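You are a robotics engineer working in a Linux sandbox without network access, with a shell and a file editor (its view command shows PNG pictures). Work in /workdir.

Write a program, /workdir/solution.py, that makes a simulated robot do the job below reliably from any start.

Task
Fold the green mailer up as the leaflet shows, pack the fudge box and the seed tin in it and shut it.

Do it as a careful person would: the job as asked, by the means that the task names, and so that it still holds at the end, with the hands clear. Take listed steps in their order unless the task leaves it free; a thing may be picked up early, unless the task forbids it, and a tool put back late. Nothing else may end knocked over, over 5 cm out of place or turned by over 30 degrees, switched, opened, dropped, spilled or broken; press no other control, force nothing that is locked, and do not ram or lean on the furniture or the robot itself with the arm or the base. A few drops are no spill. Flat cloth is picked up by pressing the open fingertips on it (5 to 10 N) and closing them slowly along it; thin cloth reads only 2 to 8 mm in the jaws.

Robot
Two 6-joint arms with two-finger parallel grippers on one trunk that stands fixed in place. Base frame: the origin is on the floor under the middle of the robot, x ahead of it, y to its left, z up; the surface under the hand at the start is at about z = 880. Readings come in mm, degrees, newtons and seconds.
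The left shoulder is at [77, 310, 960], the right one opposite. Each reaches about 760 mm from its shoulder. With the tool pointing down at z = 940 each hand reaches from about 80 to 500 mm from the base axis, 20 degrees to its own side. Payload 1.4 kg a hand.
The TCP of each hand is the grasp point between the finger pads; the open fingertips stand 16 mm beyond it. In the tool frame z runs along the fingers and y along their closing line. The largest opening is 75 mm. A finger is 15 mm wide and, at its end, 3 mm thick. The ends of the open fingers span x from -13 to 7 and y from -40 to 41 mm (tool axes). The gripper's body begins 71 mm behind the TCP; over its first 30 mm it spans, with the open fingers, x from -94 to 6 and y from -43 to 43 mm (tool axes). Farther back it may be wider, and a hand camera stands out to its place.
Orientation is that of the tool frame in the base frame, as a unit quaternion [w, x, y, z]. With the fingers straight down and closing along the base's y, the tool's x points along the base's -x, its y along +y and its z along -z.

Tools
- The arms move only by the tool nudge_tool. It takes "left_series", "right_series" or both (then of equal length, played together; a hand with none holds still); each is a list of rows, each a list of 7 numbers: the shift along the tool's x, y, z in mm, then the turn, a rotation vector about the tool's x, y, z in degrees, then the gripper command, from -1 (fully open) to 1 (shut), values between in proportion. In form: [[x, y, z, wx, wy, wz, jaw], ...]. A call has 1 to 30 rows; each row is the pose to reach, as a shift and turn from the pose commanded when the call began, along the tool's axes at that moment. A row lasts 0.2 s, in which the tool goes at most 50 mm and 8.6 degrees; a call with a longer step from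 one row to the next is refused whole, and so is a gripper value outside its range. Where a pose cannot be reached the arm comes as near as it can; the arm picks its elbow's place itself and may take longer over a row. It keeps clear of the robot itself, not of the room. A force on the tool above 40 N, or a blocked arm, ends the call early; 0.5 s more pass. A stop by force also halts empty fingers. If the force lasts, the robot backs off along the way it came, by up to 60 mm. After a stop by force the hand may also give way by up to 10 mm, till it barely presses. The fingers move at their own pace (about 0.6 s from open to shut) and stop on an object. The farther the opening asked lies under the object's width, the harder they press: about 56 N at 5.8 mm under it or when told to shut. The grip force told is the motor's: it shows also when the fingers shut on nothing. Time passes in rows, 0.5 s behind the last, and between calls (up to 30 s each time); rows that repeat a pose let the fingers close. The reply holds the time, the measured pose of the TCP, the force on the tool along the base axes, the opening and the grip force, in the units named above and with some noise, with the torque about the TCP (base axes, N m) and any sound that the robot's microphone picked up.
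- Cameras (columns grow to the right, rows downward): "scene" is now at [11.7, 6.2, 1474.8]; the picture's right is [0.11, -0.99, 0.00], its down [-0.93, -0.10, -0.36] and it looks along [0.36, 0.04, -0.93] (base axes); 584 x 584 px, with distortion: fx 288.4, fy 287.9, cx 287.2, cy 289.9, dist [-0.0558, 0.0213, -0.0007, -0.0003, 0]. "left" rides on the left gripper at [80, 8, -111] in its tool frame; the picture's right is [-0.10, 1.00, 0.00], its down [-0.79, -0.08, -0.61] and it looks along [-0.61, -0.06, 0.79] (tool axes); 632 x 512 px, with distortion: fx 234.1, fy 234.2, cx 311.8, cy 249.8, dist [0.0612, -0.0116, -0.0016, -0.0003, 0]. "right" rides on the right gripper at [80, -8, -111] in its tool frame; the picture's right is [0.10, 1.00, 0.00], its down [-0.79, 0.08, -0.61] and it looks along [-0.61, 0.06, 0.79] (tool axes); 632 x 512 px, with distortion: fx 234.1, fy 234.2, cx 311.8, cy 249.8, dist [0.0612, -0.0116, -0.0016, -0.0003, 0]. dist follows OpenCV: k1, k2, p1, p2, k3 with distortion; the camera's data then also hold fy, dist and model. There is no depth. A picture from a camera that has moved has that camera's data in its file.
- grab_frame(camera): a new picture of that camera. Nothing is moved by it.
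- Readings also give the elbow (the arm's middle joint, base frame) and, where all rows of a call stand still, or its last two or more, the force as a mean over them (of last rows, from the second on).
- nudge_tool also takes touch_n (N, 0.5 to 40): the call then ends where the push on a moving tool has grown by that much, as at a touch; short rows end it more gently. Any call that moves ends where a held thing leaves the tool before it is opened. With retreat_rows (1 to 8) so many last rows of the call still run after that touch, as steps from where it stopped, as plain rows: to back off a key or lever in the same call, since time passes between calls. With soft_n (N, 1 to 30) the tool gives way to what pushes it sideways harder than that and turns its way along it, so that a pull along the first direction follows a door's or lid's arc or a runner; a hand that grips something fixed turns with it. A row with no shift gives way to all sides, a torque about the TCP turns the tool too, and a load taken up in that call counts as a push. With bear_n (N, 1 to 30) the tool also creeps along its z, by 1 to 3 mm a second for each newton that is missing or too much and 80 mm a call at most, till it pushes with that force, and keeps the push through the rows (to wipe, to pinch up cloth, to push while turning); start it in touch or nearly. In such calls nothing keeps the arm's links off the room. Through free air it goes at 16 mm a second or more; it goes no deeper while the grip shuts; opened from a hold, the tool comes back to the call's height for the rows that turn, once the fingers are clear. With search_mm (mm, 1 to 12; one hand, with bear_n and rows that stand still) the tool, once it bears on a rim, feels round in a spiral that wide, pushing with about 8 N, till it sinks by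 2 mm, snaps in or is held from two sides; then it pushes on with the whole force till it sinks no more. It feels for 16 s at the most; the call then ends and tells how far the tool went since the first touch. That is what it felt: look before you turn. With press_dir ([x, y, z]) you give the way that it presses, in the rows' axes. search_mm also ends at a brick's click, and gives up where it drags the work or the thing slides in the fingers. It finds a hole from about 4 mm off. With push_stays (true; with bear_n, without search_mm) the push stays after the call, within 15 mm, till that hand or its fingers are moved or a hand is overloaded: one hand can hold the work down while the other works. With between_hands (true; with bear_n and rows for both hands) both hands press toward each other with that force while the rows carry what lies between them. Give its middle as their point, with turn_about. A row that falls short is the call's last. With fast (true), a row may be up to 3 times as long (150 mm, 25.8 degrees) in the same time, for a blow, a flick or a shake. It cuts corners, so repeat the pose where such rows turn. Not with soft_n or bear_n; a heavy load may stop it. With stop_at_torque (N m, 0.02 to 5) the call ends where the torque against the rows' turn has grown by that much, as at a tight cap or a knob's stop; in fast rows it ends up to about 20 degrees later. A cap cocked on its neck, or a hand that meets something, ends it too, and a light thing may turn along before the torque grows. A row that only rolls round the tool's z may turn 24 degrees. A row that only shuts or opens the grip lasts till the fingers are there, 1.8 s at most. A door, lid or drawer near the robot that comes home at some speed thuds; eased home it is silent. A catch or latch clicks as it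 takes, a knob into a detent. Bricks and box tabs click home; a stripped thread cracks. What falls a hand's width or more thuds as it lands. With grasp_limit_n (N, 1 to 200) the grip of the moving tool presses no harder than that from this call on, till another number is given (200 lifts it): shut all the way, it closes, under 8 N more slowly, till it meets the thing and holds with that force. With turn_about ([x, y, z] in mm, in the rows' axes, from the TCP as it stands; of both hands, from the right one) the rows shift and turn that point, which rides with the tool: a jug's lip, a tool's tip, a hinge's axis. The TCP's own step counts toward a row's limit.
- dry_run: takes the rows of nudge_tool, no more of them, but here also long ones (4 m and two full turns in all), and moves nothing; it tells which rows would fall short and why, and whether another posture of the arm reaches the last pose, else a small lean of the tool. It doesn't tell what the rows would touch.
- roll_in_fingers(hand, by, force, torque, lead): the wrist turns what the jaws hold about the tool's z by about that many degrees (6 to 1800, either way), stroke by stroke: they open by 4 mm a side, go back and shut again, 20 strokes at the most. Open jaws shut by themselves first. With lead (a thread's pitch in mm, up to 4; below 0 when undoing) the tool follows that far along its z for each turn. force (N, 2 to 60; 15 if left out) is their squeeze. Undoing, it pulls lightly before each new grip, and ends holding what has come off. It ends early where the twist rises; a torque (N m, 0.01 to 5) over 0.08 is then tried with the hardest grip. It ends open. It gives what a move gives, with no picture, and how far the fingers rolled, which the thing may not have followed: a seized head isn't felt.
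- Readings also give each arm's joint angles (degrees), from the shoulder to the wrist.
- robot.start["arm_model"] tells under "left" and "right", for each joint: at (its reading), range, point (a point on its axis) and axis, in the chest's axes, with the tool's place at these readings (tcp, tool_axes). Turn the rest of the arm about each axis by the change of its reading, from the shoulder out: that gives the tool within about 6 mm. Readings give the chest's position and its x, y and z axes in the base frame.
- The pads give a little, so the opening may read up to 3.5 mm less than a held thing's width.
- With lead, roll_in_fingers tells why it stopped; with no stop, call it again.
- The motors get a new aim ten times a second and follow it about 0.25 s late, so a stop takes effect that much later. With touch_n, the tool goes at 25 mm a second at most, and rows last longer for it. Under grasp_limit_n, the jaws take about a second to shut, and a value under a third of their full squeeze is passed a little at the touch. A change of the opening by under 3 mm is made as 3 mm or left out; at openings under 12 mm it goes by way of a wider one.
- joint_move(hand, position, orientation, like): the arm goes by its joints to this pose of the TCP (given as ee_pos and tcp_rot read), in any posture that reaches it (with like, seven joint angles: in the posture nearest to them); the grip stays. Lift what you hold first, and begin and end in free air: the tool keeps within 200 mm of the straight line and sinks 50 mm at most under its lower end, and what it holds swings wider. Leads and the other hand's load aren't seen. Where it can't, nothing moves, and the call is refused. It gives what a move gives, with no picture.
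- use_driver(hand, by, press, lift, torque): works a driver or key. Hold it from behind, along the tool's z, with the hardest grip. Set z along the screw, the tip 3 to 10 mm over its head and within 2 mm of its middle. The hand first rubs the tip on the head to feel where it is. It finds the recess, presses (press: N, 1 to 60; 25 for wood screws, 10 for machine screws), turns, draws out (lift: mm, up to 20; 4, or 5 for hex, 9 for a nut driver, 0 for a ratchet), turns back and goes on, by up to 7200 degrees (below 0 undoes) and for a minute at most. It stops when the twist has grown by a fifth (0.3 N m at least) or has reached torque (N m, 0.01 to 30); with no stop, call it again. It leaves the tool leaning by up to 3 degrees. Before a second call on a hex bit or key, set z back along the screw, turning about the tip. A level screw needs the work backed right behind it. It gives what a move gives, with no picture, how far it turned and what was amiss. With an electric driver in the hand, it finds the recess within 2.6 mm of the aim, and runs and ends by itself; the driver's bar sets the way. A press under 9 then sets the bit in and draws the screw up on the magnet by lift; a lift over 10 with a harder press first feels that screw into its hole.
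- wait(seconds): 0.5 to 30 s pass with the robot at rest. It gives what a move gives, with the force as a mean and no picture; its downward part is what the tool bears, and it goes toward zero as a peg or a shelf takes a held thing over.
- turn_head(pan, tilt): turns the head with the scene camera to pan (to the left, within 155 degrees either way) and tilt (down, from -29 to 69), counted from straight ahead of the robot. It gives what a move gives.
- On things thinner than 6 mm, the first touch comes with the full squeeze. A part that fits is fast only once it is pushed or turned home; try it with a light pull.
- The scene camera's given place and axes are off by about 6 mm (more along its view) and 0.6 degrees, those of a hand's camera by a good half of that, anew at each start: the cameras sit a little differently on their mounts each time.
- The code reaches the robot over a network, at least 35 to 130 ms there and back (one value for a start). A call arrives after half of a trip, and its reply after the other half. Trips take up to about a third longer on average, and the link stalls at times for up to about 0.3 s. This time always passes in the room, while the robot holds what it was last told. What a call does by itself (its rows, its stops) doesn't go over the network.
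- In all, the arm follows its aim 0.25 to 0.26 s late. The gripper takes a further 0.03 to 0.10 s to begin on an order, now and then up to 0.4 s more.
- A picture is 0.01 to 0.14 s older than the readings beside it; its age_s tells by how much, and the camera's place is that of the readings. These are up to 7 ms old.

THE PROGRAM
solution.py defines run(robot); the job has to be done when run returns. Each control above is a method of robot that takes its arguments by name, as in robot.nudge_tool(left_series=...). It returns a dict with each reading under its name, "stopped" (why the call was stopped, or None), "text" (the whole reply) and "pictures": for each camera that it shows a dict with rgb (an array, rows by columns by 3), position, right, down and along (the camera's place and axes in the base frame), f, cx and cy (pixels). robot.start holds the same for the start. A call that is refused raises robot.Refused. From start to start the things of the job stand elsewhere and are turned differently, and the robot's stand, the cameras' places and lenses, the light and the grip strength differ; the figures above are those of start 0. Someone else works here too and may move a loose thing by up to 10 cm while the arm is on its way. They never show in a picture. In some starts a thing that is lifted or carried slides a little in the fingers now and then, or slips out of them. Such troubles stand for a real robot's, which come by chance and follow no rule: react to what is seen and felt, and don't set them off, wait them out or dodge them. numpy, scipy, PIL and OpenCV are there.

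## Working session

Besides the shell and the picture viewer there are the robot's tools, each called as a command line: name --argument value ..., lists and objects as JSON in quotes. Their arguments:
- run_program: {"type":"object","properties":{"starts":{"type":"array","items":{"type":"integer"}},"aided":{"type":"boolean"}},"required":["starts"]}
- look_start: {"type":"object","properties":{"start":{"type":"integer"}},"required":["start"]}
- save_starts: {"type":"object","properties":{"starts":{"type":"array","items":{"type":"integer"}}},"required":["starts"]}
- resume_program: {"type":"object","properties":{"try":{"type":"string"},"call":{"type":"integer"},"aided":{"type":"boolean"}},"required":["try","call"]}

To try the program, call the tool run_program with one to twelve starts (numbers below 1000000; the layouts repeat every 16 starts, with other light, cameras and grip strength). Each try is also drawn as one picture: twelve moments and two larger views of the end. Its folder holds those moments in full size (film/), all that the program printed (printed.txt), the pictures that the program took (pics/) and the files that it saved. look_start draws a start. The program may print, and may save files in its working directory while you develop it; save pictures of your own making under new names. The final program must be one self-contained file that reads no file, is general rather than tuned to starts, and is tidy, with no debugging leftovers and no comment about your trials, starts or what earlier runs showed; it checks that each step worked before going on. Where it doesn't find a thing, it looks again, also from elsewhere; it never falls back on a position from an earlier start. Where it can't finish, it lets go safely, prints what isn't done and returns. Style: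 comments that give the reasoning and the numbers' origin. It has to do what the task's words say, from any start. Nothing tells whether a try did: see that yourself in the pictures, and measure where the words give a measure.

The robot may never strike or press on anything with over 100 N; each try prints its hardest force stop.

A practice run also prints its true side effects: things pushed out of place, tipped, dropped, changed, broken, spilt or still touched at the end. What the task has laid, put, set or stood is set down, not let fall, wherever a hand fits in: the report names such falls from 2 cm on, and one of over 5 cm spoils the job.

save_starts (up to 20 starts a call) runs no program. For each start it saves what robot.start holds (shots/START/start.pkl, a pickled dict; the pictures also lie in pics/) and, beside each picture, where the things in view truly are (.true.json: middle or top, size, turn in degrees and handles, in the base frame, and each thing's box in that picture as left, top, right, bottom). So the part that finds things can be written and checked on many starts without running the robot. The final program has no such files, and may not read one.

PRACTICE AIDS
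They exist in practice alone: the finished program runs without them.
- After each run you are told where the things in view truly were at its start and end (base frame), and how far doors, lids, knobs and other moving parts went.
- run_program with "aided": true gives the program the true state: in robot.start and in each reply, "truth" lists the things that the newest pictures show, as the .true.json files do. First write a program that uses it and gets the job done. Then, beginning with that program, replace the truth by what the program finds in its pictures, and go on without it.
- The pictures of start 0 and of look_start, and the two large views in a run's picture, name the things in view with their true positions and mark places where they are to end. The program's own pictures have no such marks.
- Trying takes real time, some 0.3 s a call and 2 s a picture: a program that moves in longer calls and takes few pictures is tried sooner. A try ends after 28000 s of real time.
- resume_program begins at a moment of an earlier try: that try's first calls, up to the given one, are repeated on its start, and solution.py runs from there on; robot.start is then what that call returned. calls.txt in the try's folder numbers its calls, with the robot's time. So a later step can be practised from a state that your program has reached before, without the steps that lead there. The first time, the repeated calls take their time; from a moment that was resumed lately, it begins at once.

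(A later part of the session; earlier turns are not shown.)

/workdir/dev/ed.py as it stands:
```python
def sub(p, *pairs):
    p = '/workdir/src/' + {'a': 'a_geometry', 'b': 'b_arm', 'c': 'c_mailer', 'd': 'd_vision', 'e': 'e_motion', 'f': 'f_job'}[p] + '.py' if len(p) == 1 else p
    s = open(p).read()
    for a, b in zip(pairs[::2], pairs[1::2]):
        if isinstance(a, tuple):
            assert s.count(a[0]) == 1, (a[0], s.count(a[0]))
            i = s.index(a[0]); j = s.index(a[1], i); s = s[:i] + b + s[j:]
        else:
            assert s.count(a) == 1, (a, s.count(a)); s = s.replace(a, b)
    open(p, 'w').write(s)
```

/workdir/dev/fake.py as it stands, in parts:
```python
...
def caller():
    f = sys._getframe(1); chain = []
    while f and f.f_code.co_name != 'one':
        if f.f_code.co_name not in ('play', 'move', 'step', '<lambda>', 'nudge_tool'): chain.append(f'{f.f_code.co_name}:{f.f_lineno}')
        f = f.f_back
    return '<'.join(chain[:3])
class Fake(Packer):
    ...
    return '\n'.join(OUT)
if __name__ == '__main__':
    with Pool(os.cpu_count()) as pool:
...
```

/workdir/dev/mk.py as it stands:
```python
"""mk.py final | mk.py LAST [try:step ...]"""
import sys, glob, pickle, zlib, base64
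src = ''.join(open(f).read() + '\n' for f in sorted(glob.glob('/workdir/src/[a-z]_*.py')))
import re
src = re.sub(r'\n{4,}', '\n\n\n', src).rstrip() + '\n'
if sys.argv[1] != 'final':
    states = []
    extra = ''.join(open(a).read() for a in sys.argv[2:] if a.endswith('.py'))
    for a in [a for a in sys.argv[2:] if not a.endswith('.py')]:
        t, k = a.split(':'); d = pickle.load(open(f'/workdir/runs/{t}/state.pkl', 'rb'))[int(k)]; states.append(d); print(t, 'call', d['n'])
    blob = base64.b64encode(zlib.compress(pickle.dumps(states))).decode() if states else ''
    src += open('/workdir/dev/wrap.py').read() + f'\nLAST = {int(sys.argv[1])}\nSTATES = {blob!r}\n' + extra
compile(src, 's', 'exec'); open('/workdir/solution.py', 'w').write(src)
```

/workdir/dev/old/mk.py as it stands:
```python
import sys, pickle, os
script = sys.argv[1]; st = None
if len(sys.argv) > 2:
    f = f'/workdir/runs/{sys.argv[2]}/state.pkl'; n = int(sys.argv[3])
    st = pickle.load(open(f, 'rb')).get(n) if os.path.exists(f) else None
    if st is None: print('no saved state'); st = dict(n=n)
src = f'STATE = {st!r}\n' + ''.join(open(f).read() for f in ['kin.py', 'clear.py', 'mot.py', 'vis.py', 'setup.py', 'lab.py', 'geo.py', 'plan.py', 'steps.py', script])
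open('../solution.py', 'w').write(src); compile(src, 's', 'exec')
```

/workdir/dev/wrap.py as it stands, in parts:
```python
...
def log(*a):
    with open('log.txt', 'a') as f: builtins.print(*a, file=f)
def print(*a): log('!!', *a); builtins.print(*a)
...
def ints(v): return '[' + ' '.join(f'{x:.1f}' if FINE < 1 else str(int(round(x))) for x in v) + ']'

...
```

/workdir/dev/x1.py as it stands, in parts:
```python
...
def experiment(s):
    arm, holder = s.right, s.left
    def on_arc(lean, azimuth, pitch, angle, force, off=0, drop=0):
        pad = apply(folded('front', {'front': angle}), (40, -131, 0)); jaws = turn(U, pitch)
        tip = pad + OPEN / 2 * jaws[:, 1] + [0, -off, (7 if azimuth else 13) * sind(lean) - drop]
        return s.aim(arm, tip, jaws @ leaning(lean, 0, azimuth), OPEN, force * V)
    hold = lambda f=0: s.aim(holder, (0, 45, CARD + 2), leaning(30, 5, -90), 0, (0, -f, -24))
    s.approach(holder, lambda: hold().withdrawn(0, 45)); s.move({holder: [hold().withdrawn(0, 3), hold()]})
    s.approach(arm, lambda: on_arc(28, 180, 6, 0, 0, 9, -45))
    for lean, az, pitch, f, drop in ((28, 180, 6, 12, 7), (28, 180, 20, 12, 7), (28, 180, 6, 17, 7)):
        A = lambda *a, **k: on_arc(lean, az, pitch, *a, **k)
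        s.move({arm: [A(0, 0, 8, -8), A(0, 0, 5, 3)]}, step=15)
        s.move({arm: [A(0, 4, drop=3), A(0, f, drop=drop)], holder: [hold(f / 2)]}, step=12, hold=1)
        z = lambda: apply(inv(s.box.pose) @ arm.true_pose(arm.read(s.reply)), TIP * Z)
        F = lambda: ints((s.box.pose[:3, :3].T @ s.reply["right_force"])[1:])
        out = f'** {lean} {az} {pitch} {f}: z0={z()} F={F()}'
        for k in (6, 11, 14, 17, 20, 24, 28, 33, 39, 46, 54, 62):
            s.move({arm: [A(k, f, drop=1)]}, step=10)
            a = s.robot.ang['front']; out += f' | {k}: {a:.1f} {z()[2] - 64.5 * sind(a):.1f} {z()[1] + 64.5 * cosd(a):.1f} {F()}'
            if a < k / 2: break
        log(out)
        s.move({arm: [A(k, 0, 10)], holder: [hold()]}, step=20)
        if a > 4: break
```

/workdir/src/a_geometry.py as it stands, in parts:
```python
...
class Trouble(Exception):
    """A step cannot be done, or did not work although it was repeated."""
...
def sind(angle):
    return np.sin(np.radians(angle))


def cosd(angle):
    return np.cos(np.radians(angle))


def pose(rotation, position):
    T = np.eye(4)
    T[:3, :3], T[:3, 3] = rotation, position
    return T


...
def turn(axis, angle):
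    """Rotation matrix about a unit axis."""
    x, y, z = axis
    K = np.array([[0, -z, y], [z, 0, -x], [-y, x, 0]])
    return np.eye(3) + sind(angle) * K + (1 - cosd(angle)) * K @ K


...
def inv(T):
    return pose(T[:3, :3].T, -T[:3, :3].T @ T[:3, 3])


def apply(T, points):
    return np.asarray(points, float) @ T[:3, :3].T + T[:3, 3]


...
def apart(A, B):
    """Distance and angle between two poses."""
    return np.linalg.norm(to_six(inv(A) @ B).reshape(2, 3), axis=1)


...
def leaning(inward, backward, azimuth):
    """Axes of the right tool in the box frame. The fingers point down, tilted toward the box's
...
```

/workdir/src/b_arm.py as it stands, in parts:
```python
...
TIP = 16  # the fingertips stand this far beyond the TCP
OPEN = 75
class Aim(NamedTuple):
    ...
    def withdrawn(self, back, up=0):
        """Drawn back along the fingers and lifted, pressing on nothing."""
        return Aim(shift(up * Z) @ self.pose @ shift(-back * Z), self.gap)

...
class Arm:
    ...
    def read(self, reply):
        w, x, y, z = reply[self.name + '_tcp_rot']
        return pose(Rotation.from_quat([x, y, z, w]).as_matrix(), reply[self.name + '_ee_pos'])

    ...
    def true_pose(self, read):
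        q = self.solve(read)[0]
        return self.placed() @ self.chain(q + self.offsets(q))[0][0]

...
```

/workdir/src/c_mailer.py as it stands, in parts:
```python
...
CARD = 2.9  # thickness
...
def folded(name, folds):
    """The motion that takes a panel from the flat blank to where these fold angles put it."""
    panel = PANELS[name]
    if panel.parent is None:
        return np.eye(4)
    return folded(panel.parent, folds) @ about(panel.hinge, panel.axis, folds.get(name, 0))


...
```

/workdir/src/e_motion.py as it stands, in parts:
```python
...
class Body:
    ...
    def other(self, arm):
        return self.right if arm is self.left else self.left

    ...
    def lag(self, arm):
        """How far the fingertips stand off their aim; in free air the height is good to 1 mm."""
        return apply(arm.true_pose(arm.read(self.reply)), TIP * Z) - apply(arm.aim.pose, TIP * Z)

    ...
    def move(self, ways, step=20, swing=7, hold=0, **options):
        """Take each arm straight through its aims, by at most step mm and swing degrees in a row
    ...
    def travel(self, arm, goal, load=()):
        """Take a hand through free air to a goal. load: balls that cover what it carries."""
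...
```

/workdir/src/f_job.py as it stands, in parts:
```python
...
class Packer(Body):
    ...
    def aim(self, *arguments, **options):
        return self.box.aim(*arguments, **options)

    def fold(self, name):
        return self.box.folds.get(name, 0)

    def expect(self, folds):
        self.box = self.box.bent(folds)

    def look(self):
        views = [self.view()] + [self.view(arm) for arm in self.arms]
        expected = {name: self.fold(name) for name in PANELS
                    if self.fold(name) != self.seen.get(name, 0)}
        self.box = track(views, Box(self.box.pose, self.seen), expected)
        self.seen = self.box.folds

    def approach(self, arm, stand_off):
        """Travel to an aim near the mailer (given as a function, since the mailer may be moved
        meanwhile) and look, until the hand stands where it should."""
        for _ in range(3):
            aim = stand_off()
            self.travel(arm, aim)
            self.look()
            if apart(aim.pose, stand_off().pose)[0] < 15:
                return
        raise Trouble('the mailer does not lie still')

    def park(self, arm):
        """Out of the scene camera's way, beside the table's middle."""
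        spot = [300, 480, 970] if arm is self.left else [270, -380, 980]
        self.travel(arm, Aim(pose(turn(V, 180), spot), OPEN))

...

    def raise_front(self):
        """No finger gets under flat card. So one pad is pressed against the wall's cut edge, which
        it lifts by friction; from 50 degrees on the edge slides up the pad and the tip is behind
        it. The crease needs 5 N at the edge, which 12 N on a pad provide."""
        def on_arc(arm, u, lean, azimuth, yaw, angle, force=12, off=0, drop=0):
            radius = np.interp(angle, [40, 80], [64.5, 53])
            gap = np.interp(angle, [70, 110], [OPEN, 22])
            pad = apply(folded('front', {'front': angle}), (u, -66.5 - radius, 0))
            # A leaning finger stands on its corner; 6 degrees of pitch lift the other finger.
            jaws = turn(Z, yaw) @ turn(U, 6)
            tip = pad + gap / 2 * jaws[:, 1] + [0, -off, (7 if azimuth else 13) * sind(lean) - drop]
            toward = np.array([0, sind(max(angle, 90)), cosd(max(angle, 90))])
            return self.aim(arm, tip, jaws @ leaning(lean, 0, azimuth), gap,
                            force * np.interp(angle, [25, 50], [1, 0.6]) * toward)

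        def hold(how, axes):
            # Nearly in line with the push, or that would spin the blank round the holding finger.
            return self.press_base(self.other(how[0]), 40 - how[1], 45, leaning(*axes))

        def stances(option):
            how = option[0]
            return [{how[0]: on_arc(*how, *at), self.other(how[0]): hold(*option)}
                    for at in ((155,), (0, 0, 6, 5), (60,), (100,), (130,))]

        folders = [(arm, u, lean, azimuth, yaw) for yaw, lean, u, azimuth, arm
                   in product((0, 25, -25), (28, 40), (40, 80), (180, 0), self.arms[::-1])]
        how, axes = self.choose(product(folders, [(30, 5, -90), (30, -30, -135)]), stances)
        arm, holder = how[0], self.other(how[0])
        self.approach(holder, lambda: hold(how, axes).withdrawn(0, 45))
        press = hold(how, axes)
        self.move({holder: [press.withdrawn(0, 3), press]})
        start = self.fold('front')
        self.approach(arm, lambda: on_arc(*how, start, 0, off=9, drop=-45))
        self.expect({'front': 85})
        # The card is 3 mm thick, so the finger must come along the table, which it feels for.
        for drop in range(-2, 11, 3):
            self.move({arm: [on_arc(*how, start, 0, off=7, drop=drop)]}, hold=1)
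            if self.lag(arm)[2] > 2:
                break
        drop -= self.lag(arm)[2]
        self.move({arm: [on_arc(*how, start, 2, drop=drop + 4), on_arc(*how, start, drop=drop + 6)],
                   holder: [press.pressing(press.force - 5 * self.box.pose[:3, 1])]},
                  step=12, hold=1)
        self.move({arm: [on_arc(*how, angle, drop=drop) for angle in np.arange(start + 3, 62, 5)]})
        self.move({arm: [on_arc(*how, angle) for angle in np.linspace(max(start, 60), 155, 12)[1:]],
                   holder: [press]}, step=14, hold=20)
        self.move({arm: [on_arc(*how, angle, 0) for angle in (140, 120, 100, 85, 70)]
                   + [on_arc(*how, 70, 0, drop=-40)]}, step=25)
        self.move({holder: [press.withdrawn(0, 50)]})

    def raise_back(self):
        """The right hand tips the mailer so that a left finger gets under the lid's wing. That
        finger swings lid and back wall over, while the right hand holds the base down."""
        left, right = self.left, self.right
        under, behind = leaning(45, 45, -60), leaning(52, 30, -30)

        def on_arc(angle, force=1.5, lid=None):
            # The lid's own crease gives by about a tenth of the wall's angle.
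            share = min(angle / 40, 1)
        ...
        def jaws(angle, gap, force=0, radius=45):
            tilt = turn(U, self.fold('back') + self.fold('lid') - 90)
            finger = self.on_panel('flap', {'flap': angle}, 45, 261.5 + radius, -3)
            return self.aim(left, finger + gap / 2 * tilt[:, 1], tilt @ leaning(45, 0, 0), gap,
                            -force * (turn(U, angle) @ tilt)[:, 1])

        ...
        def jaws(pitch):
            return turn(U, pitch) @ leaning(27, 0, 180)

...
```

```bash
cd /workdir/dev; sed -i 's/((28, 180, 6, 12, 7), (28, 180, 20, 12, 7), (28, 180, 6, 17, 7))/((28, 180, 6, 16, 7), (28, 180, 6, 20, 7), (15, 180, 6, 16, 7))/; s/(0, -f, -24)/(0, -f, -28)/' x1.py; python3 mk.py 0 048_start0:0 x1.py
```

```text
048_start0 call 28
```

resume_program --try "048_start0" --call 28 --aided true

```text
start 0: the program ran to its end; ended at 65 s after 26 calls; force stops 0; side effects: gift box is still touched; picture: runs/053_start0/film.png
truly, at the start (base frame, mm): green mailer middle [352.0, 92.0, 741.0], turned -76.0 degrees; fudge box middle [465.0, -228.0, 759.0], turned 94.0 degrees; green mailer inside top [356.0, 93.0, 743.0], turned -76.0 degrees; seed tin middle [565.0, -226.0, 758.0], turned 87.0 degrees; coffee bean beaker middle [390.0, -600.0, 920.0], turned 90.0 degrees; sponge middle [535.0, -505.0, 896.0]; green mailer left inner wall middle [299.0, 298.0, 741.0], turned to 0.0 degrees (shut 90.0, open 0.0); green mailer left wall top middle [308.0, 263.0, 741.0], turned to 0.0 degrees (shut 90.0, open 0.0); green mailer left outer wall middle [317.0, 229.0, 741.0], turned to 0.0 degrees (shut 90.0, open 0.0); green mailer left back ear middle [413.0, 247.0, 741.0], turned to 0.0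 degrees (shut 90.0, open 0.0); green mailer left front ear middle [224.0, 198.0, 741.0], turned to -0.0 degrees (shut 90.0, open 0.0); green mailer left lid wing middle [513.0, 259.0, 741.0], turned to 0.0 degrees (shut 90.0, open 0.0); gift board middle [515.0, -227.0, 744.0], turned 91.0 degrees
truly, at the end (base frame, mm): green mailer middle [361.0, 94.0, 741.0], turned -72.0 degrees; fudge box middle [465.0, -228.0, 759.0], turned 94.0 degrees; green mailer inside top [365.0, 95.0, 743.0], turned -72.0 degrees; seed tin middle [565.0, -226.0, 758.0], turned 87.0 degrees; green mailer front wall middle [268.0, 63.0, 741.0], turned to -0.0 degrees (shut 90.0, open 0.0); green mailer back wall middle [456.0, 125.0, 742.0], turned to 0.0 degrees (shut 90.0, open 0.0); green mailer right front ear middle [311.0, -65.0, 742.0], turned to 0.0 degrees (shut 90.0, open 0.0); green mailer left outer wall middle [317.0, 228.0, 742.0], turned to 0.0 degrees (shut 90.0, open 0.0); green mailer left back ear middle [412.0, 253.0, 742.0], turned to 0.1 degrees (shut 90.0, open 0.0); green mailer right outer wall middle [406.0, -40.0, 742.0], turned to 0.1 degrees (shut 90.0, open 0.0); green mailer lid middle [548.0, 155.0, 742.0], turned to -0.0 degrees (shut 90.0, open 0.0); green mailer right back ear middle [497.0, -4.0, 742.0], turned to 0.0 degrees (shut 90.0, open 0.0); green mailer left wall top middle [306.0, 262.0, 742.0], turned to 0.0 degrees (shut 90.0, open 0.0); green mailer left front ear middle [226.0, 191.0, 742.0], turned to 0.0 degrees (shut 90.0, open 0.0); green mailer right wall top middle [417.0, -74.0, 742.0], turned to -0.0 degrees (shut 90.0, open 0.0); green mailer left lid wing middle [511.0, 271.0, 742.0], turned to 0.0 degrees (shut 90.0, open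 0.0)
truly, parts that move: green mailer left inner wall turns from 90 (shut) to 0 (open) degrees: 0 at the start, 0 to 0 on the way, 0 at the end; green mailer left wall top turns from 90 (shut) to 0 (open) degrees: 0 at the start, 0 to 0 on the way, 0 at the end; green mailer left outer wall turns from 90 (shut) to 0 (open) degrees: 0 at the start, 0 to 0 on the way, 0 at the end; green mailer left back ear turns from 90 (shut) to 0 (open) degrees: 0 at the start, 0 to 0.1 on the way, 0.1 at the end; green mailer left front ear turns from 90 (shut) to 0 (open) degrees: -0 at the start, -0 to -0 on the way, 0 at the end; green mailer left lid wing turns from 90 (shut) to 0 (open) degrees: 0 at the start, 0 to 0 on the way, 0 at the end; green mailer right inner wall turns from 90 (shut) to 0 (open) degrees: 0 at the start, 0 to 0 on the way, -0 at the end; green mailer right front ear turns from 90 (shut) to 0 (open) degrees: -0 at the start, -0 to -0 on the way, 0 at the end
```

```bash
cd /workdir; dev/lg "" 900 | grep -E '^\*\*|FAIL|>>'
```

```text
** 28 180 6 16: z0=[ 41.8 -84.5   6.8] F=[-13.8 9.4] | 6: 6.2 8.5 -19.4 [-12.2 -5.1] | 11: 10.8 8.7 -19.4 [-10.8 -4.5] | 14: 13.7 8.8 -19.7 [-11.1 -4.5] | 17: 0.0 45.8 27.9 [-1.9 0.1]
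** 28 180 6 20: z0=[ 40.6 -79.4   8.4] F=[-18.1 3.3] | 6: 7.0 9.7 -14.2 [-13.8 -4.0] | 11: 11.6 9.7 -13.6 [-13.4 -3.4] | 14: 0.1 41.5 26.5 [2.0 -2.1]
** 15 180 6 16: z0=[ 38.6 -73.8   8.1] F=[-13.0 3.9] | 6: -0.0 29.8 25.7 [0.5 -2.4]
```

```bash
cd /workdir/dev; cat > x1.py <<'EOF'

FINE = 0.3
def experiment(s):
    arm, holder = s.right, s.left
    def on_arc(lean, azimuth, pitch, angle, force, off=0, drop=0):
        pad = apply(folded('front', {'front': angle}), (85, -131, 0)); jaws = turn(U, pitch)
        tip = pad + OPEN / 2 * jaws[:, 1] + [0, -off, 7 * abs(sind(lean)) - drop]
        return s.aim(arm, tip, jaws @ leaning(lean, 0, azimuth), OPEN, force * V)
    hold = lambda f=0: s.aim(holder, (0, 45, CARD + 2), leaning(30, 5, -90), 0, (0, -f, -24))
    s.approach(holder, lambda: hold().withdrawn(0, 45)); s.move({holder: [hold().withdrawn(0, 3), hold()]})
    s.approach(arm, lambda: on_arc(8, 180, 4, 0, 0, 9, -45))
    for lean, az, pitch, f, drop in ((0, 180, 4, 7, 5), (0, 180, 4, 7, 9), (5, 180, 4, 7, 7), (12, 180, 4, 7, 7), (28, 180, 4, 7, 11), (28, 180, 0, 7, 7), (0, 180, 0, 7, 7)):
        A = lambda *a, **k: on_arc(lean, az, pitch, *a, **k)
        s.move({arm: [A(0, 0, 8, -8), A(0, 0, 5, 2.5)]}, step=15)
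        z = lambda: apply(inv(s.box.pose) @ arm.true_pose(arm.read(s.reply)), TIP * Z)
        F = lambda: ints((s.box.pose[:3, :3].T @ s.reply["right_force"])[1:])
        out = f'** {lean} {az} {pitch} {f} {drop}: {z()[2]:.1f} {F()}'
        s.move({arm: [A(0, f, drop=2), A(0, f, drop=2), A(0, f, drop=drop)], holder: [hold(f / 2)]}, step=12, hold=1)
        out += f' z0={z()[1:]} F={F()}'
        for k in (4, 8, 11, 14):
            s.move({arm: [A(k, f, drop=1)]}, step=10)
            a = s.robot.ang['front']; out += f' | {k}: {a:.1f} {z()[2] - 64.5 * sind(a):.1f}'
            if a < k / 3: break
        log(out)
        s.move({arm: [A(k, 0, 6)], holder: [hold()]}, step=20)
EOF
python3 mk.py 0 048_start0:0 x1.py
```

```text
048_start0 call 28
```

resume_program --try "048_start0" --call 28 --aided true

```text
start 0: the program ran to its end; ended at 87 s after 48 calls; force stops 0; side effects: gift box is still touched; picture: runs/054_start0/film.png
truly, at the start (base frame, mm): green mailer middle [352.0, 92.0, 741.0], turned -76.0 degrees; fudge box middle [465.0, -228.0, 759.0], turned 94.0 degrees; green mailer inside top [356.0, 93.0, 743.0], turned -76.0 degrees; seed tin middle [565.0, -226.0, 758.0], turned 87.0 degrees; coffee bean beaker middle [390.0, -600.0, 920.0], turned 90.0 degrees; sponge middle [535.0, -505.0, 896.0]; green mailer left inner wall middle [299.0, 298.0, 741.0], turned to 0.0 degrees (shut 90.0, open 0.0); green mailer left wall top middle [308.0, 263.0, 741.0], turned to 0.0 degrees (shut 90.0, open 0.0); green mailer left outer wall middle [317.0, 229.0, 741.0], turned to 0.0 degrees (shut 90.0, open 0.0); green mailer left back ear middle [413.0, 247.0, 741.0], turned to 0.0 degrees (shut 90.0, open 0.0); green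 mailer left front ear middle [224.0, 198.0, 741.0], turned to -0.0 degrees (shut 90.0, open 0.0); green mailer left lid wing middle [513.0, 259.0, 741.0], turned to 0.0 degrees (shut 90.0, open 0.0); gift board middle [515.0, -227.0, 744.0], turned 91.0 degrees
truly, at the end (base frame, mm): green mailer middle [352.0, 92.0, 741.0], turned -75.0 degrees; fudge box middle [465.0, -228.0, 759.0], turned 94.0 degrees; green mailer inside top [356.0, 93.0, 743.0], turned -75.0 degrees; seed tin middle [565.0, -226.0, 758.0], turned 87.0 degrees; green mailer right front ear middle [292.0, -63.0, 742.0], turned to -0.0 degrees (shut 90.0, open 0.0); green mailer back wall middle [448.0, 117.0, 741.0], turned to 0.0 degrees (shut 90.0, open 0.0); green mailer front wall middle [257.0, 67.0, 742.0], turned to 0.7 degrees (shut 90.0, open 0.0); green mailer right outer wall middle [388.0, -44.0, 742.0], turned to 0.0 degrees (shut 90.0, open 0.0); green mailer left outer wall middle [317.0, 228.0, 742.0], turned to 0.0 degrees (shut 90.0, open 0.0); green mailer left back ear middle [413.0, 247.0, 742.0], turned to 0.0 degrees (shut 90.0, open 0.0); green mailer right wall top middle [397.0, -79.0, 742.0], turned to -0.0 degrees (shut 90.0, open 0.0); green mailer lid middle [543.0, 141.0, 741.0], turned to -0.0 degrees (shut 90.0, open 0.0); green mailer right back ear middle [481.0, -14.0, 742.0], turned to 0.0 degrees (shut 90.0, open 0.0); green mailer right inner wall middle [406.0, -113.0, 742.0], turned to -0.0 degrees (shut 90.0, open 0.0); green mailer left wall top middle [308.0, 263.0, 742.0], turned to -0.0 degrees (shut 90.0, open 0.0); green mailer left front ear middle [224.0, 198.0, 742.0], turned to -0.0 degrees (shut 90.0, open 0.0)
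truly, parts that move: green mailer left inner wall turns from 90 (shut) to 0 (open) degrees: 0 at the start, 0 to 0 on the way, 0 at the end; green mailer left wall top turns from 90 (shut) to 0 (open) degrees: 0 at the start, 0 to 0 on the way, -0 at the end; green mailer left outer wall turns from 90 (shut) to 0 (open) degrees: 0 at the start, 0 to 0 on the way, 0 at the end; green mailer left back ear turns from 90 (shut) to 0 (open) degrees: 0 at the start, 0 to 0 on the way, 0 at the end; green mailer left front ear turns from 90 (shut) to 0 (open) degrees: -0 at the start, -0 to -0 on the way, -0 at the end; green mailer left lid wing turns from 90 (shut) to 0 (open) degrees: 0 at the start, 0 to 0 on the way, 0 at the end; green mailer right inner wall turns from 90 (shut) to 0 (open) degrees: 0 at the start, 0 to 0 on the way, -0 at the end; green mailer right front ear turns from 90 (shut) to 0 (open) degrees: -0 at the start, -0 to -0 on the way, -0 at the end
```

```bash
cd /workdir; dev/lg "" 900 | grep -E '^\*\*|FAIL|>>'
```

```text
** 0 180 4 7 5: 1.8 [-1.3 2.0] z0=[-87.9   2.5] F=[-8.2 4.0] | 4: 2.7 3.5 | 8: 6.6 3.9 | 11: 0.1 17.1
** 0 180 4 7 9: 2.0 [-1.1 0.7] z0=[-88.1   2. ] F=[-8.4 11.8] | 4: 3.2 3.7 | 8: 6.2 3.6 | 11: 0.1 17.5
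** 5 180 4 7 7: 2.1 [-2.9 0.7] z0=[-88.    2.4] F=[-0.5 10.7] | 4: 3.7 3.4 | 8: 7.0 4.2 | 11: 0.2 18.4
** 12 180 4 7 7: 2.8 [-1.3 5.6] z0=[-88.3   3.2] F=[-8.3 9.4] | 4: 3.5 4.4 | 8: 6.5 5.3 | 11: 0.2 20.3
** 28 180 4 7 11: 4.1 [-2.3 4.9] z0=[-89.4   3.3] F=[-7.2 23.9] | 4: 4.0 5.7 | 8: 6.6 6.8 | 11: 0.2 23.3
** 28 180 0 7 7: 4.0 [-5.8 12.3] z0=[-88.2   3.4] F=[-11.0 16.1] | 4: 0.8 10.5
** 0 180 0 7 7: 1.4 [-4.4 8.5] z0=[-87.7   0.9] F=[-8.1 11.2] | 4: 2.3 1.7 | 8: 0.7 8.5
```

```bash
cd /workdir; grep -l "edge" runs/*/printed.txt | head; cat dev/old/e11.py | head -40; for f in $(grep -l "^.*edge" runs/*/printed.txt | tail -1); do echo $f; cut -c1-170 $f | head -40; done
```

```text
runs/005_start0/printed.txt
runs/006_start0/printed.txt
runs/006_start12/printed.txt
runs/006_start13/printed.txt
runs/006_start4/printed.txt

def run(robot):
    b = Bot(robot); M = mailer(b)
    def P(z, x, p, y=0): return M @ ftip(tool(z, x), p, y)
    zr, xr = [0, sind(6), -cosd(6)], [1., 0, 0]
    def Q(v, z, F=(0, 0, 0)): return loaded('right', P(zr, xr, [24, v, z], 37.5), M[:3, :3] @ F, apply(M, [24, v, z]))
    say = lambda l: b.say(l, M, ['right'], 37.5)
    for a, f in ((35, 5), (45, 3)):
        b.go(right=[Q(-128 + 64 * (1 - cosd(a)), -3 + 64 * sind(a), [0, f, 0])], step=6); say('up')
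    b.go(right=[Q(-120, 30), Q(-140, 15)], step=8); say('released')
    b.call('wait', seconds=2); say('waited')
    def arc(a, r=54): return [34, -64 - r * cosd(a) - 4 * sind(a), r * sind(a) - 4 * cosd(a)]
    def Z(a): l = max(25 - max(a - 60, 0) * 0.3, 0); return [-0.3, sind(l), -cosd(l)]
    b.go(right=[(P(Z(0), xr, [34, -142, 2]), 1)], hold=2)
    b.go(right=[P(Z(0), xr, [34, -124, 2])]); b.say('under', M, ['right'])
    for a in (70, 95, 120, 145, 170):
        way = [P(Z(c), xr, arc(c)) for c in range(max(20, a - 75), a + 1, 5)]
        b.go(right=way, step=25); b.say(f'fold {a}', M, ['right'])
        b.go(right=way[::-2], step=25); b.say('back', M, ['right'])
    b.call('wait', seconds=3); b.say('waited', M, ['right'])
    b.snap('right')
runs/006_start4/printed.txt
   blank 0.9338439191865839 [486.  160.  741.5] -63.0
   >> ["stopped in row 10 (left hand): the force on the tool changed by as much as was asked; the commanded pose now lies on the row's line, as far along as the tool got"
[4 6.0s 17] touch l:[486.9 159.2 745.8] d[0. 0. 0.] F[ 3.5 -0.4  0.9] w74.9 r:[ 270.5 -380.3  962.5] d[-0.5  0.3  1.5] F[ 0.1 -0.1  0.2] w74.9
      M [484.0, 166.0, 741.0] -62.0 0 
[5 8.2s 31] dragged l:[429.8 154.3 742.8] d[-19.8   5.7  -3. ] F[ 6.5  0.5 10. ] w74.9 r:[ 270.4 -380.3  962.6] d[-0.4  0.3  1.4] F[-0.2  0.6  0.2] w74.9
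      M [440.0, 158.0, 741.0] -68.0 0 
   blank 0.9389414155694972 [440.  153.  741.5] -69.0
   wanted [410.  160.  741.5] -85.0
[9 13.7s 46] view l:[319.8 277.3 819.6] d[ 0.5 -0.3 -3.3] F[ 0.4 -0.3  1. ] w74.9 r:[320.6 -95.1 818.3] d[-0.2  1.7 -2. ] F[ 0.6 -0.6  1.2] w74.9
      M [438.0, 158.0, 742.0] -69.0 0 
[12 15.3s 52] view l:[532.4 368.3 852.3] d[-11.1  -5.3   2.2] F[-8.4 -5.4 -2.1] w74.9 r:[ 521.1 -180.   853.5] d[0.2 0.6 0.9] F[-5.8  2.8  1.4] w74.9
      M [438.0, 158.0, 742.0] -69.0 0 
[15 18.3s 61] view l:[354.1 184.4 801.1] d[2.9 0.  1.1] F[ 2.2 -1.  -0.8] w74.9 r:[357.1  -0.  799.5] d[-0.1 -0.8  2.7] F[ 3.2  3.4 -2.7] w74.9
      M [438.0, 158.0, 742.0] -69.0 0 
[18 20.2s 69] view l:[405.  210.9 815.6] d[-1.1 -0.8 -0.2] F[-6.1  0.7  1. ] w74.9 r:[406.1 -27.2 816.2] d[-2.3  0.8 -0.8] F[-3.8 -2.1  1.6] w74.9
      M [438.0, 158.0, 742.0] -69.0 0 
   view left 185
   view left 177
   view left 166
   view left 122
   view right 149
   view right 104
   view right 250
   view right 164
   calibration rms 1.3161037344318118
CAL {'left': [[-0.74, 5.49, -6.1, 10.09, 0.16, 1.38], [0.52, 0.29, -13.93, -1.99, 0.5, -0.23], [6.99, -3.87, -10.23, -1.36, -2.8, 0.19]], 'right': [[0.64, -0.28, -0.31, -
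[22 25.6s 87] down l:[-51.8  30.5  -5.9] d[ 1.8 -0.5 -1.1] F[-0.6 -1.7  1.5] w0.0 r:[  50.2 -143.7   -1.5] d[-0.2  0.7 -0.5] F[ 3.8 -3.7  4.9] w0.0
      M [438.0, 158.0, 742.0] -69.0 0 
[23 27.0s 90] edge l:[-51.9  30.4  -5.9] d[ 1.9 -0.4 -1.1] F[-0.4 -1.   1.5] w0.0 r:[  52.2 -141.7   -2.3] d[-2.2 13.7  0.3] F[ -0.9 -13.3  14. ] w0.0
      M [438.0, 158.0, 742.0] -69.0 0 
[24 28.4s 94] arc 10 l:[-52.   30.4  -6. ] d[ 2.  -0.4 -1. ] F[ 1.  -0.6  3.3] w0.0 r:[  52.  -131.2    7.7] d[-2.   3.6  4.6] F[-1.   1.3 -1.3] w0.0
      M [438.0, 158.0, 742.0] -69.0 0 
[25 30.0s 97] arc 25 l:[-52.   30.3  -6. ] d[ 2.  -0.3 -1. ] F[-0.4 -1.5  1.5] w0.0 r:[  50.4 -122.3   24.8] d[-0.4 -0.4  2.9] F[-0.7 -0.7 -1.5] w0.0
      M [438.0, 158.0, 742.0] -69.0 0 
[27 31.9s 103] arc 45 l:[-52.   30.3  -6.1] d[ 2.  -0.3 -0.9] F[ 0.2 -0.9  1.7] w0.0 r:[  49.5 -109.1   42.7] d[ 0.5 -1.3  2.6] F[-0.7 -0.  -2.3] w0.0
      M [438.0, 158.0, 742.0] -69.0 0 
[28 33.3s 106] release l:[-52.1  30.2  -6.1] d[ 2.1 -0.2 -0.9] F[ 0.2 -1.1  1. ] w0.0 r:[  50.3 -150.    31.6] d[-0.3  0.   3.4] F[-2.6  3.2 -1. ] w0.0
      M [438.0, 158.0, 742.0] -69.0 0 
```

```bash
cd /workdir; for f in $(grep -l "front wall\|front" runs/0{0,1}*/printed.txt | head -3); do echo $f; done; grep -l "] up " runs/*/printed.txt; for f in $(grep -l "] up " runs/*/printed.txt | tail -2); do echo $f; cut -c1-150 $f | head -34; done
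```

```text
runs/002_start0/printed.txt
```

```bash
cd /workdir; for f in runs/01[0-9]*/printed.txt runs/02[0-3]*/printed.txt; do echo $f $(grep -c . $f) $(grep -c " up " $f); done; f=$(grep -l " edge " runs/01*/printed.txt | tail -1); echo $f; cut -c1-150 $f | tail -42
```

```text
runs/010_start0/printed.txt 0 0
runs/011_start0/printed.txt 0 0
runs/012_start0/printed.txt 0 0
runs/013_start0/printed.txt 0 0
runs/014_start0/printed.txt 0 0
runs/015_start0/printed.txt 0 0
runs/016_start0/printed.txt 0 0
runs/017_start0/printed.txt 0 0
runs/018_start0/printed.txt 0 0
runs/019_start0/printed.txt 0 0
runs/020_start0/printed.txt 15 0
runs/021_start0/printed.txt 0 0
runs/022_start0/printed.txt 0 0
runs/023_start0/printed.txt 0 0
```

```bash
cd /workdir; f=$(grep -l " edge " runs/01*/log.txt runs/00*/log.txt 2>/dev/null); echo $f; f=$(grep -l "down 6" runs/*/*.txt | tail -1); echo $f; [ -n "$f" ] && cut -c1-150 $f | tail -30
```

```text
runs/010_start0/log.txt runs/012_start0/log.txt runs/013_start0/log.txt runs/014_start0/log.txt runs/019_start0/log.txt runs/007_start0/log.txt runs/008_start0/log.txt runs/009_start0/log.txt
runs/014_start0/log.txt
[85 91.1] hold l:[15.8 39.4 -3.5] d[-26.4   6.6 -25.4] F[-1  1 29] w0.0 r:[ 39.9 -98.2  21.6] d[0.1 0.6 0.3] F[-3  3 -1] w74.5 M[414, 105, 741] -79.0 
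[86 92.7] down 6 r:[  23.4 -132.3   -2.6] d[ 0.6 -0.7 -3.4] F[0 0 1] w74.5 M[414, 105, 741] -79.0 0 FW=1.0
[87 94.3] edge r:[  24.4 -125.8   -2.9] d[-3.4 22.4 -1.4] F[  4 -10   0] w75.0 M[414, 105, 741] -79.0 0 FW=0.9
[87 94.3]  l:[16.2 38.1 -4.2] d[-27.6  -1.4 -24.4] F[ 0  3 29] w0.0 M[414, 105, 741] -79.0 0 FW=0.9
[88 95.3] up r:[  24.4 -125.4   -0.2] d[-2.9 23.6  1.9] F[-4 -3 -2] w75.0 M[414, 105, 741] -79.0 0 FW=2.4
[89 96.1] up r:[  24.3 -125.1    1.3] d[-2.8 23.4  2.6] F[-2 -5 -4] w75.0 M[414, 105, 741] -79.0 0 FW=3.7
[90 96.9] up r:[  24.5 -125.4    3.1] d[-3.  23.8  3. ] F[ 0 -9 -4] w75.0 M[414, 105, 741] -79.0 0 FW=5.5
[91 97.7] up r:[  24.1 -125.2    5. ] d[-2.7 23.7  3.3] F[-1 -6 -4] w75.0 M[414, 105, 741] -79.0 0 FW=7.0
[92 98.5] up r:[  24.2 -124.6    8. ] d[-2.7 23.6  3.6] F[ 0 -7 -4] w75.0 M[414, 105, 742] -79.0 0 FW=9.5
[93 99.3] up r:[  24.2 -124.    11.6] d[-2.6 23.7  3.2] F[-5 -1 -6] w75.0 M[414, 105, 742] -79.0 0 FW=12.5
[94 100.1] up r:[  24.1 -123.1   14.7] d[-2.4 23.9  4.4] F[-2 -6 -4] w75.0 M[414, 105, 742] -79.0 0 FW=15.4
[95 100.9] up r:[  24.2 -121.3   20.6] d[-2.5 24.   3.8] F[ 2 -8 -4] w75.0 M[414, 105, 742] -79.0 0 FW=21.0
[96 101.9] up r:[  24.3 -118.9   26.5] d[-2.4 24.3  4. ] F[-1 -5 -4] w75.0 M[414, 105, 742] -79.0 0 FW=26.6
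```

```bash
cd /workdir; for r in 012 013; do echo $r; grep -n "FW=" runs/${r}_start0/log.txt | sed 's/M\[.*\] -[0-9.]*//; s/ l:\[[^]]*\] d\[[^]]*\] F\[[^]]*\] w[0-9.]*//' | cut -c1-120 | tail -22; done; cat dev/old/e9.py | cut -c1-200 | head -20
```

```text
012
1:[85 90.6] down 20 r:[  34.4 -132.4   -2.2] d[-0.4 -0.6 -3.8] F[1 0 1] w74.5  0 FW=1.0
2:[86 92.4] edge r:[  33.6 -126.7   -0.3] d[-2.2 17.   2.8] F[ 1 -5  0] w75.0  0 FW=1.0
3:[87 93.8] up r:[  32.3 -103.6   33.8] d[-0.3  0.7  0.6] F[ 0  0 -2] w74.5  0 FW=0.7
4:[89 96.1] down 10 r:[  34.1 -132.    -3. ] d[-0.1 -1.  -3. ] F[2 0 1] w74.5  0 FW=0.7
5:[90 97.9] edge r:[  34.6 -126.2   -0.2] d[-3.3 19.4 -0.5] F[ 3 -8  0] w75.0  0 FW=2.2
013
1:[87 93.5] hold r:[-29.4  -0.2   0. ] d[ -0.6   0.2 -12. ] F[2 2 7] w0.0  0 FW=1.0
2:[89 95.6] down 15  0 FW=1.0
3:[90 97.0] edge  0 FW=1.0
4:[91 98.0] up  0 FW=1.0 LOW=0.9
5:[93 100.4] down 15  0 FW=1.0 LIW=0.3 LOW=0.5 LWT=0.5
6:[94 102.0] edge  0 FW=1.0 LIW=0.3 LOW=0.5 LWT=0.5
7:[95 103.0] up  0 FW=1.0 LIW=0.3 LOW=1.6 LWT=0.5
8:[96 104.0] up  0 FW=1.0 LIW=2.5 LOW=4.2 LWT=2.9
9:[97 105.0] up  0 FW=1.0 LIW=5.9 LOW=7.3 LWT=6.4
10:[98 106.2] up  0 FW=1.0 LIW=10.8 LOW=12.9 LWT=11.6
11:[100 107.3] released  0 FW=1.0 LIW=-0.6 LOW=0.8 LWT=-0.9

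def run(robot):
    b = Bot(robot); M = mailer(b)
    def P(z, x, p, y=0): return M @ ftip(tool(z, x), p, y)
    zl = [0.7, -0.3, -1]
    b.go(left=[P(zl, [-1., 0, 0], [30, 20, 30])], right=[P([0, 0, -1], [1., 0, 0], [100, -120, 40])], step=30)
    zr, xr = [-0.6, 0, -1], [0, -1., 0]
    swing(b, left=(P([0.3, 0, -1], [0, -1., 0], [-252, 0, 30], -37.5), -1), right=(P(zr, xr, [-30, 0, 40]), 1))
    b.go(right=[P(zr, xr, [-30, 0, 5]), P(zr, xr, [-30, 0, -12])]); b.say('hold', M); b.snap('left')
    y = 37.5
    for lean, pre, step in ((15, 4, 8), (15, 6, 8), (25, 6, 8)):
        zl, xl = [sind(lean), 0, -cosd(lean)], [0, -1., 0]
        def Q(u, z, F=(0, 0, 0)): return loaded('left', P(zl, xl, [u, 0, z], y), M[:3, :3] @ F, apply(M, [u, 0, z]))
        say = lambda l: b.say(l, M, ['left'], y)
        b.go(left=[Q(-252, 15), Q(-252, 0), Q(-252, -6)], step=15); say(f'down {lean}')
        z0 = where(b, 'left', M, y)[2]
        b.go(left=[Q(-243, z0 - 3, [0, 0, 0]), Q(-243, z0 - 1, [pre, 0, -2])], step=6); say('edge')
        u0 = where(b, 'left', M, y)[0]
        for a in (3, 8, 15, 25):
            b.go(left=[Q(u0 + 135 * (1 - cosd(a)), z0 + 135 * sind(a), [pre * cosd(a), 0, -pre * sind(a)])], step=step); say('up')
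```

```bash
cd /workdir/dev; python3 - <<'EOF'
from ed import sub
sub('f', ('    def raise_front(self):', '    def raise_back(self):'), '''    def raise_front(self):
        """No finger gets under flat card, but a pad pressed against the cut edge lifts it by
        friction. That is too weak for the front crease, 65 mm away, and enough for the back one,
        198 mm away. So the other hand first holds the back wall down while all before it is lifted.
        The bend that stays keeps the front edge in the air, and the finger gets a hold lower down.
        Then the holding hand steps over onto the base, and the front wall is pushed over."""
        def one_finger(arm, point, side, gap, posture, pitch, force):
            lean, azimuth, yaw = posture
            jaws = turn(Z, yaw) @ turn(U, pitch)
            corner = (7 if azimuth else 13) * sind(lean)  # a leaning finger stands on its corner
            return self.aim(arm, point + side * gap / 2 * jaws[:, 1] + corner * Z,
                            jaws @ leaning(lean, 0, azimuth), gap, force)

        def on_arc(how, angle, force=10, off=0, drop=0, hinge=-66.5):
            radius = np.interp(angle, [40, 80], [131 + hinge, 53])
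            point = np.array([how[1], hinge - radius * cosd(angle) - off, radius * sind(angle) - drop])
            toward = np.array([0, sind(max(angle, 90)), cosd(max(angle, 90))])
            return one_finger(how[0], point, 1, np.interp(angle, [70, 110], [OPEN, 22]), how[2], 6,
                              force * np.interp(angle, [35, 55], [1, 0.7]) * toward)

        def hold(how, pitch, gap=46, against=0):
            # Nearly in line with the push, or that would spin the blank round the holding finger.
            side = 1 if pitch > 0 else -1
            point = np.array([40 - how[1], 86 - gap * (side > 0), CARD - 1.5])
            return one_finger(self.other(how[0]), point, side, gap, how[3], pitch, (0, -against, -22))

        def stances(how):
            arm, holder = how[0], self.other(how[0])
            return ([{arm: on_arc(how, angle), holder: hold(how, 8)} for angle in (155, 60, 100, 130)]
                    + [{arm: on_arc(how, *at), holder: hold(how, -14)}
                       for at in ((0, 0, 7, 5), (18, 10, 0, 0, 66.5))])

        how = self.choose(
            [(arm, u, (lean, azimuth, yaw), posture) for yaw, lean, u, azimuth, arm, posture in product(
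                (0, 25, -25), (28, 40), (40, 80), (180, 0), self.arms[::-1],
                [(lean, azimuth, yaw) for yaw in (0, -30, 30) for lean in (30, 45) for azimuth in (0, 180)])],
            stances)
        arm, holder, start = how[0], self.other(how[0]), self.fold('front')
        first = (lambda: hold(how, -5, 0)) if start < 5 else (lambda: hold(how, 8))
        self.approach({holder: lambda: first().withdrawn(0, 45),
                       arm: lambda: on_arc(how, start, 0, off=9, drop=-45)})
        self.move({holder: [first().withdrawn(0, 3), first()]})
        # The card is 3 mm thick, so the finger must come along the table, which it feels for.
        for drop in range(-2, 11, 3):
            self.move({arm: [on_arc(how, start, 0, off=7, drop=drop)]}, hold=1)
            if self.lag(arm)[2] > 2:
                break
        drop -= self.lag(arm)[2]
        self.expect({'front': 85})
        if start < 5:
            self.expect({'back': 11})
            self.move({arm: [on_arc(how, 0, drop=drop + depth) for depth in (1, 1, 5)],
                       holder: [hold(how, -5, 0, 4)]}, step=12, hold=1)
            self.move({arm: [on_arc(how, angle, drop=drop, hinge=66.5) for angle in range(3, 37, 3)]},
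                      hold=4)
            self.move({arm: [on_arc(how, angle, force, off, hinge=66.5) for angle, force, off in
                             ((24, 7, 0), (14, 3, 0), (12, 0, 9), (2, 0, 7))]})
            start = 2
        self.move({arm: [on_arc(how, start, drop=drop)]}, step=12)
        if self.fold('back') == 11:
            self.move({holder: [hold(how, -14, gap, 4) for gap in (0, 15, 30, 46)]}, hold=1)
            self.move({holder: [hold(how, 8, 46, 4)]}, swing=5)
        self.move({arm: [on_arc(how, angle, drop=drop) for angle in np.arange(start + 3, 62, 5)]})
        self.move({arm: [on_arc(how, angle) for angle in np.linspace(max(start, 60), 155, 12)[1:]],
                   holder: [hold(how, 8)]}, step=14, hold=20)
        self.move({arm: [on_arc(how, angle, 0) for angle in (140, 120, 100, 85, 70)]
                   + [on_arc(how, 70, 0, drop=-40)]}, step=25)
        self.move({holder: [hold(how, 8).withdrawn(0, 50)]})

''',
('    def approach(self, arm, stand_off):', '    def park('), '''    def approach(self, stand_offs):
        """Travel to aims near the mailer (by arm, as functions, since the mailer may be moved
        meanwhile) and look, until the hands stand where they should."""
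        for _ in range(3):
            for arm, aim in stand_offs.items():
                self.travel(arm, aim())
            self.look()
            if all(apart(arm.aim.pose, aim().pose)[0] < 15 for arm, aim in stand_offs.items()):
                return
        raise Trouble('the mailer does not lie still')

''')
import re
p='/workdir/src/f_job.py'; s=open(p).read()
s,n=re.subn(r'self\.approach\(([\w.]+), (lambda: .*)\)\n', r'self.approach({\1: \2})\n', s); print(n); open(p,'w').write(s)
EOF
cat > o10.py <<'EOF'
exec(open('fake.py').read().replace("if __name__ == '__main__':", "if 0:"))
_steps = Fake.steps
Fake.steps = lambda s: _steps(s)[:int(os.environ.get('N', 1))]
_choose = Fake.choose
def choose(s, options, stances):
    b = _choose(s, options, stances)
    if 'raise_front' in caller(): OUT.append(f'   {b[0].name} {b[1:]} {min(map(s.ease, stances(b))):.0f}')
    return b
Fake.choose = choose
with Pool(2) as pool:
    for o in pool.imap(one, [int(a) for a in sys.argv[1:] if a[0] != '-']): print(o)
EOF
export OMP_NUM_THREADS=1 OPENBLAS_NUM_THREADS=1; python3 o10.py $(seq 0 15)
```

```text
12
#### 0 t=53 cpu=2
   right (40, (40, 180, 0), (45, 180, 30)) 12
#### 1 t=18 cpu=3
   left (40, (28, 0, 0), (45, 180, -30)) 4
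   raise_front:235 {'rtable': 1}
   raise_front:245 {'rtable': 1}
   FAILED Trouble('the left hand cannot reach') ['raise_front:247', 'move:134', 'command_for:129']
#### 2 t=12 cpu=3
   right (40, (28, 180, -25), (45, 180, 0)) 5
   FAILED Trouble('the right hand cannot reach') ['raise_front:245', 'move:134', 'command_for:129']
#### 3 t=54 cpu=2
   right (40, (28, 0, 0), (45, 180, 0)) 15
#### 4 t=16 cpu=3
   right (40, (40, 180, -25), (45, 180, 0)) 9
   FAILED Trouble('the right hand cannot reach') ['raise_front:247', 'move:134', 'command_for:129']
#### 5 t=54 cpu=4
   right (80, (40, 0, 25), (45, 180, 30)) -3
   raise_front:257 {'arms': -15}
   raise_front:259 {'arms': -6}
   raise_front:261 {'arms': -7}
#### 6 t=17 cpu=3
   left (40, (28, 180, 0), (45, 180, 0)) 4
   raise_front:235 {'rtable': 0}
   raise_front:245 {'rtable': -1}
   FAILED Trouble('the left hand cannot reach') ['raise_front:247', 'move:134', 'command_for:129']
#### 7 t=56 cpu=2
   right (80, (40, 180, 0), (45, 180, 30)) 11
#### 8 t=18 cpu=3
   left (40, (40, 0, 0), (45, 180, -30)) 5
   raise_front:245 {'lplate': -1}
   FAILED Trouble('the left hand cannot reach') ['raise_front:247', 'move:134', 'command_for:129']
#### 9 t=2 cpu=2
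   FAILED Trouble('it is out of reach') ['raise_front:226', 'choose:6', 'choose:100']
#### 10 t=54 cpu=3
   left (40, (40, 0, -25), (30, 180, 0)) 10
#### 11 t=16 cpu=2
   left (40, (28, 0, 0), (45, 180, 0)) 7
   FAILED Trouble('the left hand cannot reach') ['raise_front:247', 'move:134', 'command_for:129']
#### 12 t=16 cpu=2
   right (40, (28, 0, 0), (45, 180, 0)) 10
   FAILED Trouble('the right hand cannot reach') ['raise_front:247', 'move:134', 'command_for:129']
#### 13 t=30 cpu=2
   right (80, (40, 180, -25), (45, 180, 0)) 6
   FAILED Trouble('the left hand cannot reach') ['raise_front:254', 'move:134', 'command_for:129']
#### 14 t=56 cpu=3
   left (80, (40, 180, 0), (45, 180, 0)) 8
#### 15 t=55 cpu=2
   right (80, (40, 180, 0), (45, 180, 30)) 11
```

```bash
cd /workdir/dev; python3 mk.py 0 048_start0:0
```

```text
048_start0 call 28
```

resume_program --try "048_start0" --call 28 --aided true

```text
start 0: the program ran to its end; ended at 80 s after 26 calls; force stops 0; side effects: none; picture: runs/055_start0/film.png
truly, at the start (base frame, mm): green mailer middle [352.0, 92.0, 741.0], turned -76.0 degrees; fudge box middle [465.0, -228.0, 759.0], turned 94.0 degrees; green mailer inside top [356.0, 93.0, 743.0], turned -76.0 degrees; seed tin middle [565.0, -226.0, 758.0], turned 87.0 degrees; coffee bean beaker middle [390.0, -600.0, 920.0], turned 90.0 degrees; sponge middle [535.0, -505.0, 896.0]; green mailer left inner wall middle [299.0, 298.0, 741.0], turned to 0.0 degrees (shut 90.0, open 0.0); green mailer left wall top middle [308.0, 263.0, 741.0], turned to 0.0 degrees (shut 90.0, open 0.0); green mailer left outer wall middle [317.0, 229.0, 741.0], turned to 0.0 degrees (shut 90.0, open 0.0); green mailer left back ear middle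 [413.0, 247.0, 741.0], turned to 0.0 degrees (shut 90.0, open 0.0); green mailer left front ear middle [224.0, 198.0, 741.0], turned to -0.0 degrees (shut 90.0, open 0.0); green mailer left lid wing middle [513.0, 259.0, 741.0], turned to 0.0 degrees (shut 90.0, open 0.0); gift board middle [515.0, -227.0, 744.0], turned 91.0 degrees
truly, at the end (base frame, mm): green mailer middle [356.0, 96.0, 751.0], turned -74.0 degrees; fudge box middle [465.0, -228.0, 759.0], turned 94.0 degrees; green mailer inside top [360.0, 97.0, 752.0], turned -74.0 degrees; seed tin middle [565.0, -226.0, 758.0], turned 87.0 degrees; green mailer right front ear middle [329.0, -52.0, 793.0], turned to -0.4 degrees (shut 90.0, open 0.0); green mailer left front ear middle [256.0, 208.0, 793.0], turned to -0.4 degrees (shut 90.0, open 0.0); green mailer left inner wall middle [298.0, 300.0, 752.0], turned to 0.0 degrees (shut 90.0, open 0.0); green mailer left wall top middle [308.0, 266.0, 752.0], turned to 0.0 degrees (shut 90.0, open 0.0); green mailer right inner wall middle [414.0, -108.0, 752.0], turned to -0.0 degrees (shut 90.0, open 0.0); green mailer right wall top middle [405.0, -74.0, 752.0], turned to -0.0 degrees (shut 90.0, open 0.0); green mailer left outer wall middle [318.0, 232.0, 752.0], turned to 0.0 degrees (shut 90.0, open 0.0); green mailer right outer wall middle [395.0, -40.0, 752.0], turned to 0.0 degrees (shut 90.0, open 0.0); green mailer left back ear middle [413.0, 252.0, 742.0], turned to 0.1 degrees (shut 90.0, open 0.0); green mailer right back ear middle [486.0, -7.0, 742.0], turned to 0.0 degrees (shut 90.0, open 0.0); gift board middle [515.0, -227.0, 744.0], turned 91.0 degrees; green mailer front wall middle [293.0, 78.0, 794.0], turned to 81.2 degrees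 (shut 90.0, open 0.0)
truly, parts that move: green mailer left inner wall turns from 90 (shut) to 0 (open) degrees: 0 at the start, 0 to 0 on the way, 0 at the end; green mailer left wall top turns from 90 (shut) to 0 (open) degrees: 0 at the start, 0 to 0 on the way, 0 at the end; green mailer left outer wall turns from 90 (shut) to 0 (open) degrees: 0 at the start, 0 to 3.2 on the way, 0 at the end; green mailer left back ear turns from 90 (shut) to 0 (open) degrees: 0 at the start, 0 to 0.1 on the way, 0.1 at the end; green mailer left front ear turns from 90 (shut) to 0 (open) degrees: -0 at the start, -13 to -0 on the way, -0.4 at the end; green mailer left lid wing turns from 90 (shut) to 0 (open) degrees: 0 at the start, 0 to 0 on the way, 0 at the end; green mailer right inner wall turns from 90 (shut) to 0 (open) degrees: 0 at the start, 0 to 0 on the way, -0 at the end; green mailer right front ear turns from 90 (shut) to 0 (open) degrees: -0 at the start, -13 to -0 on the way, -0.4 at the end
```

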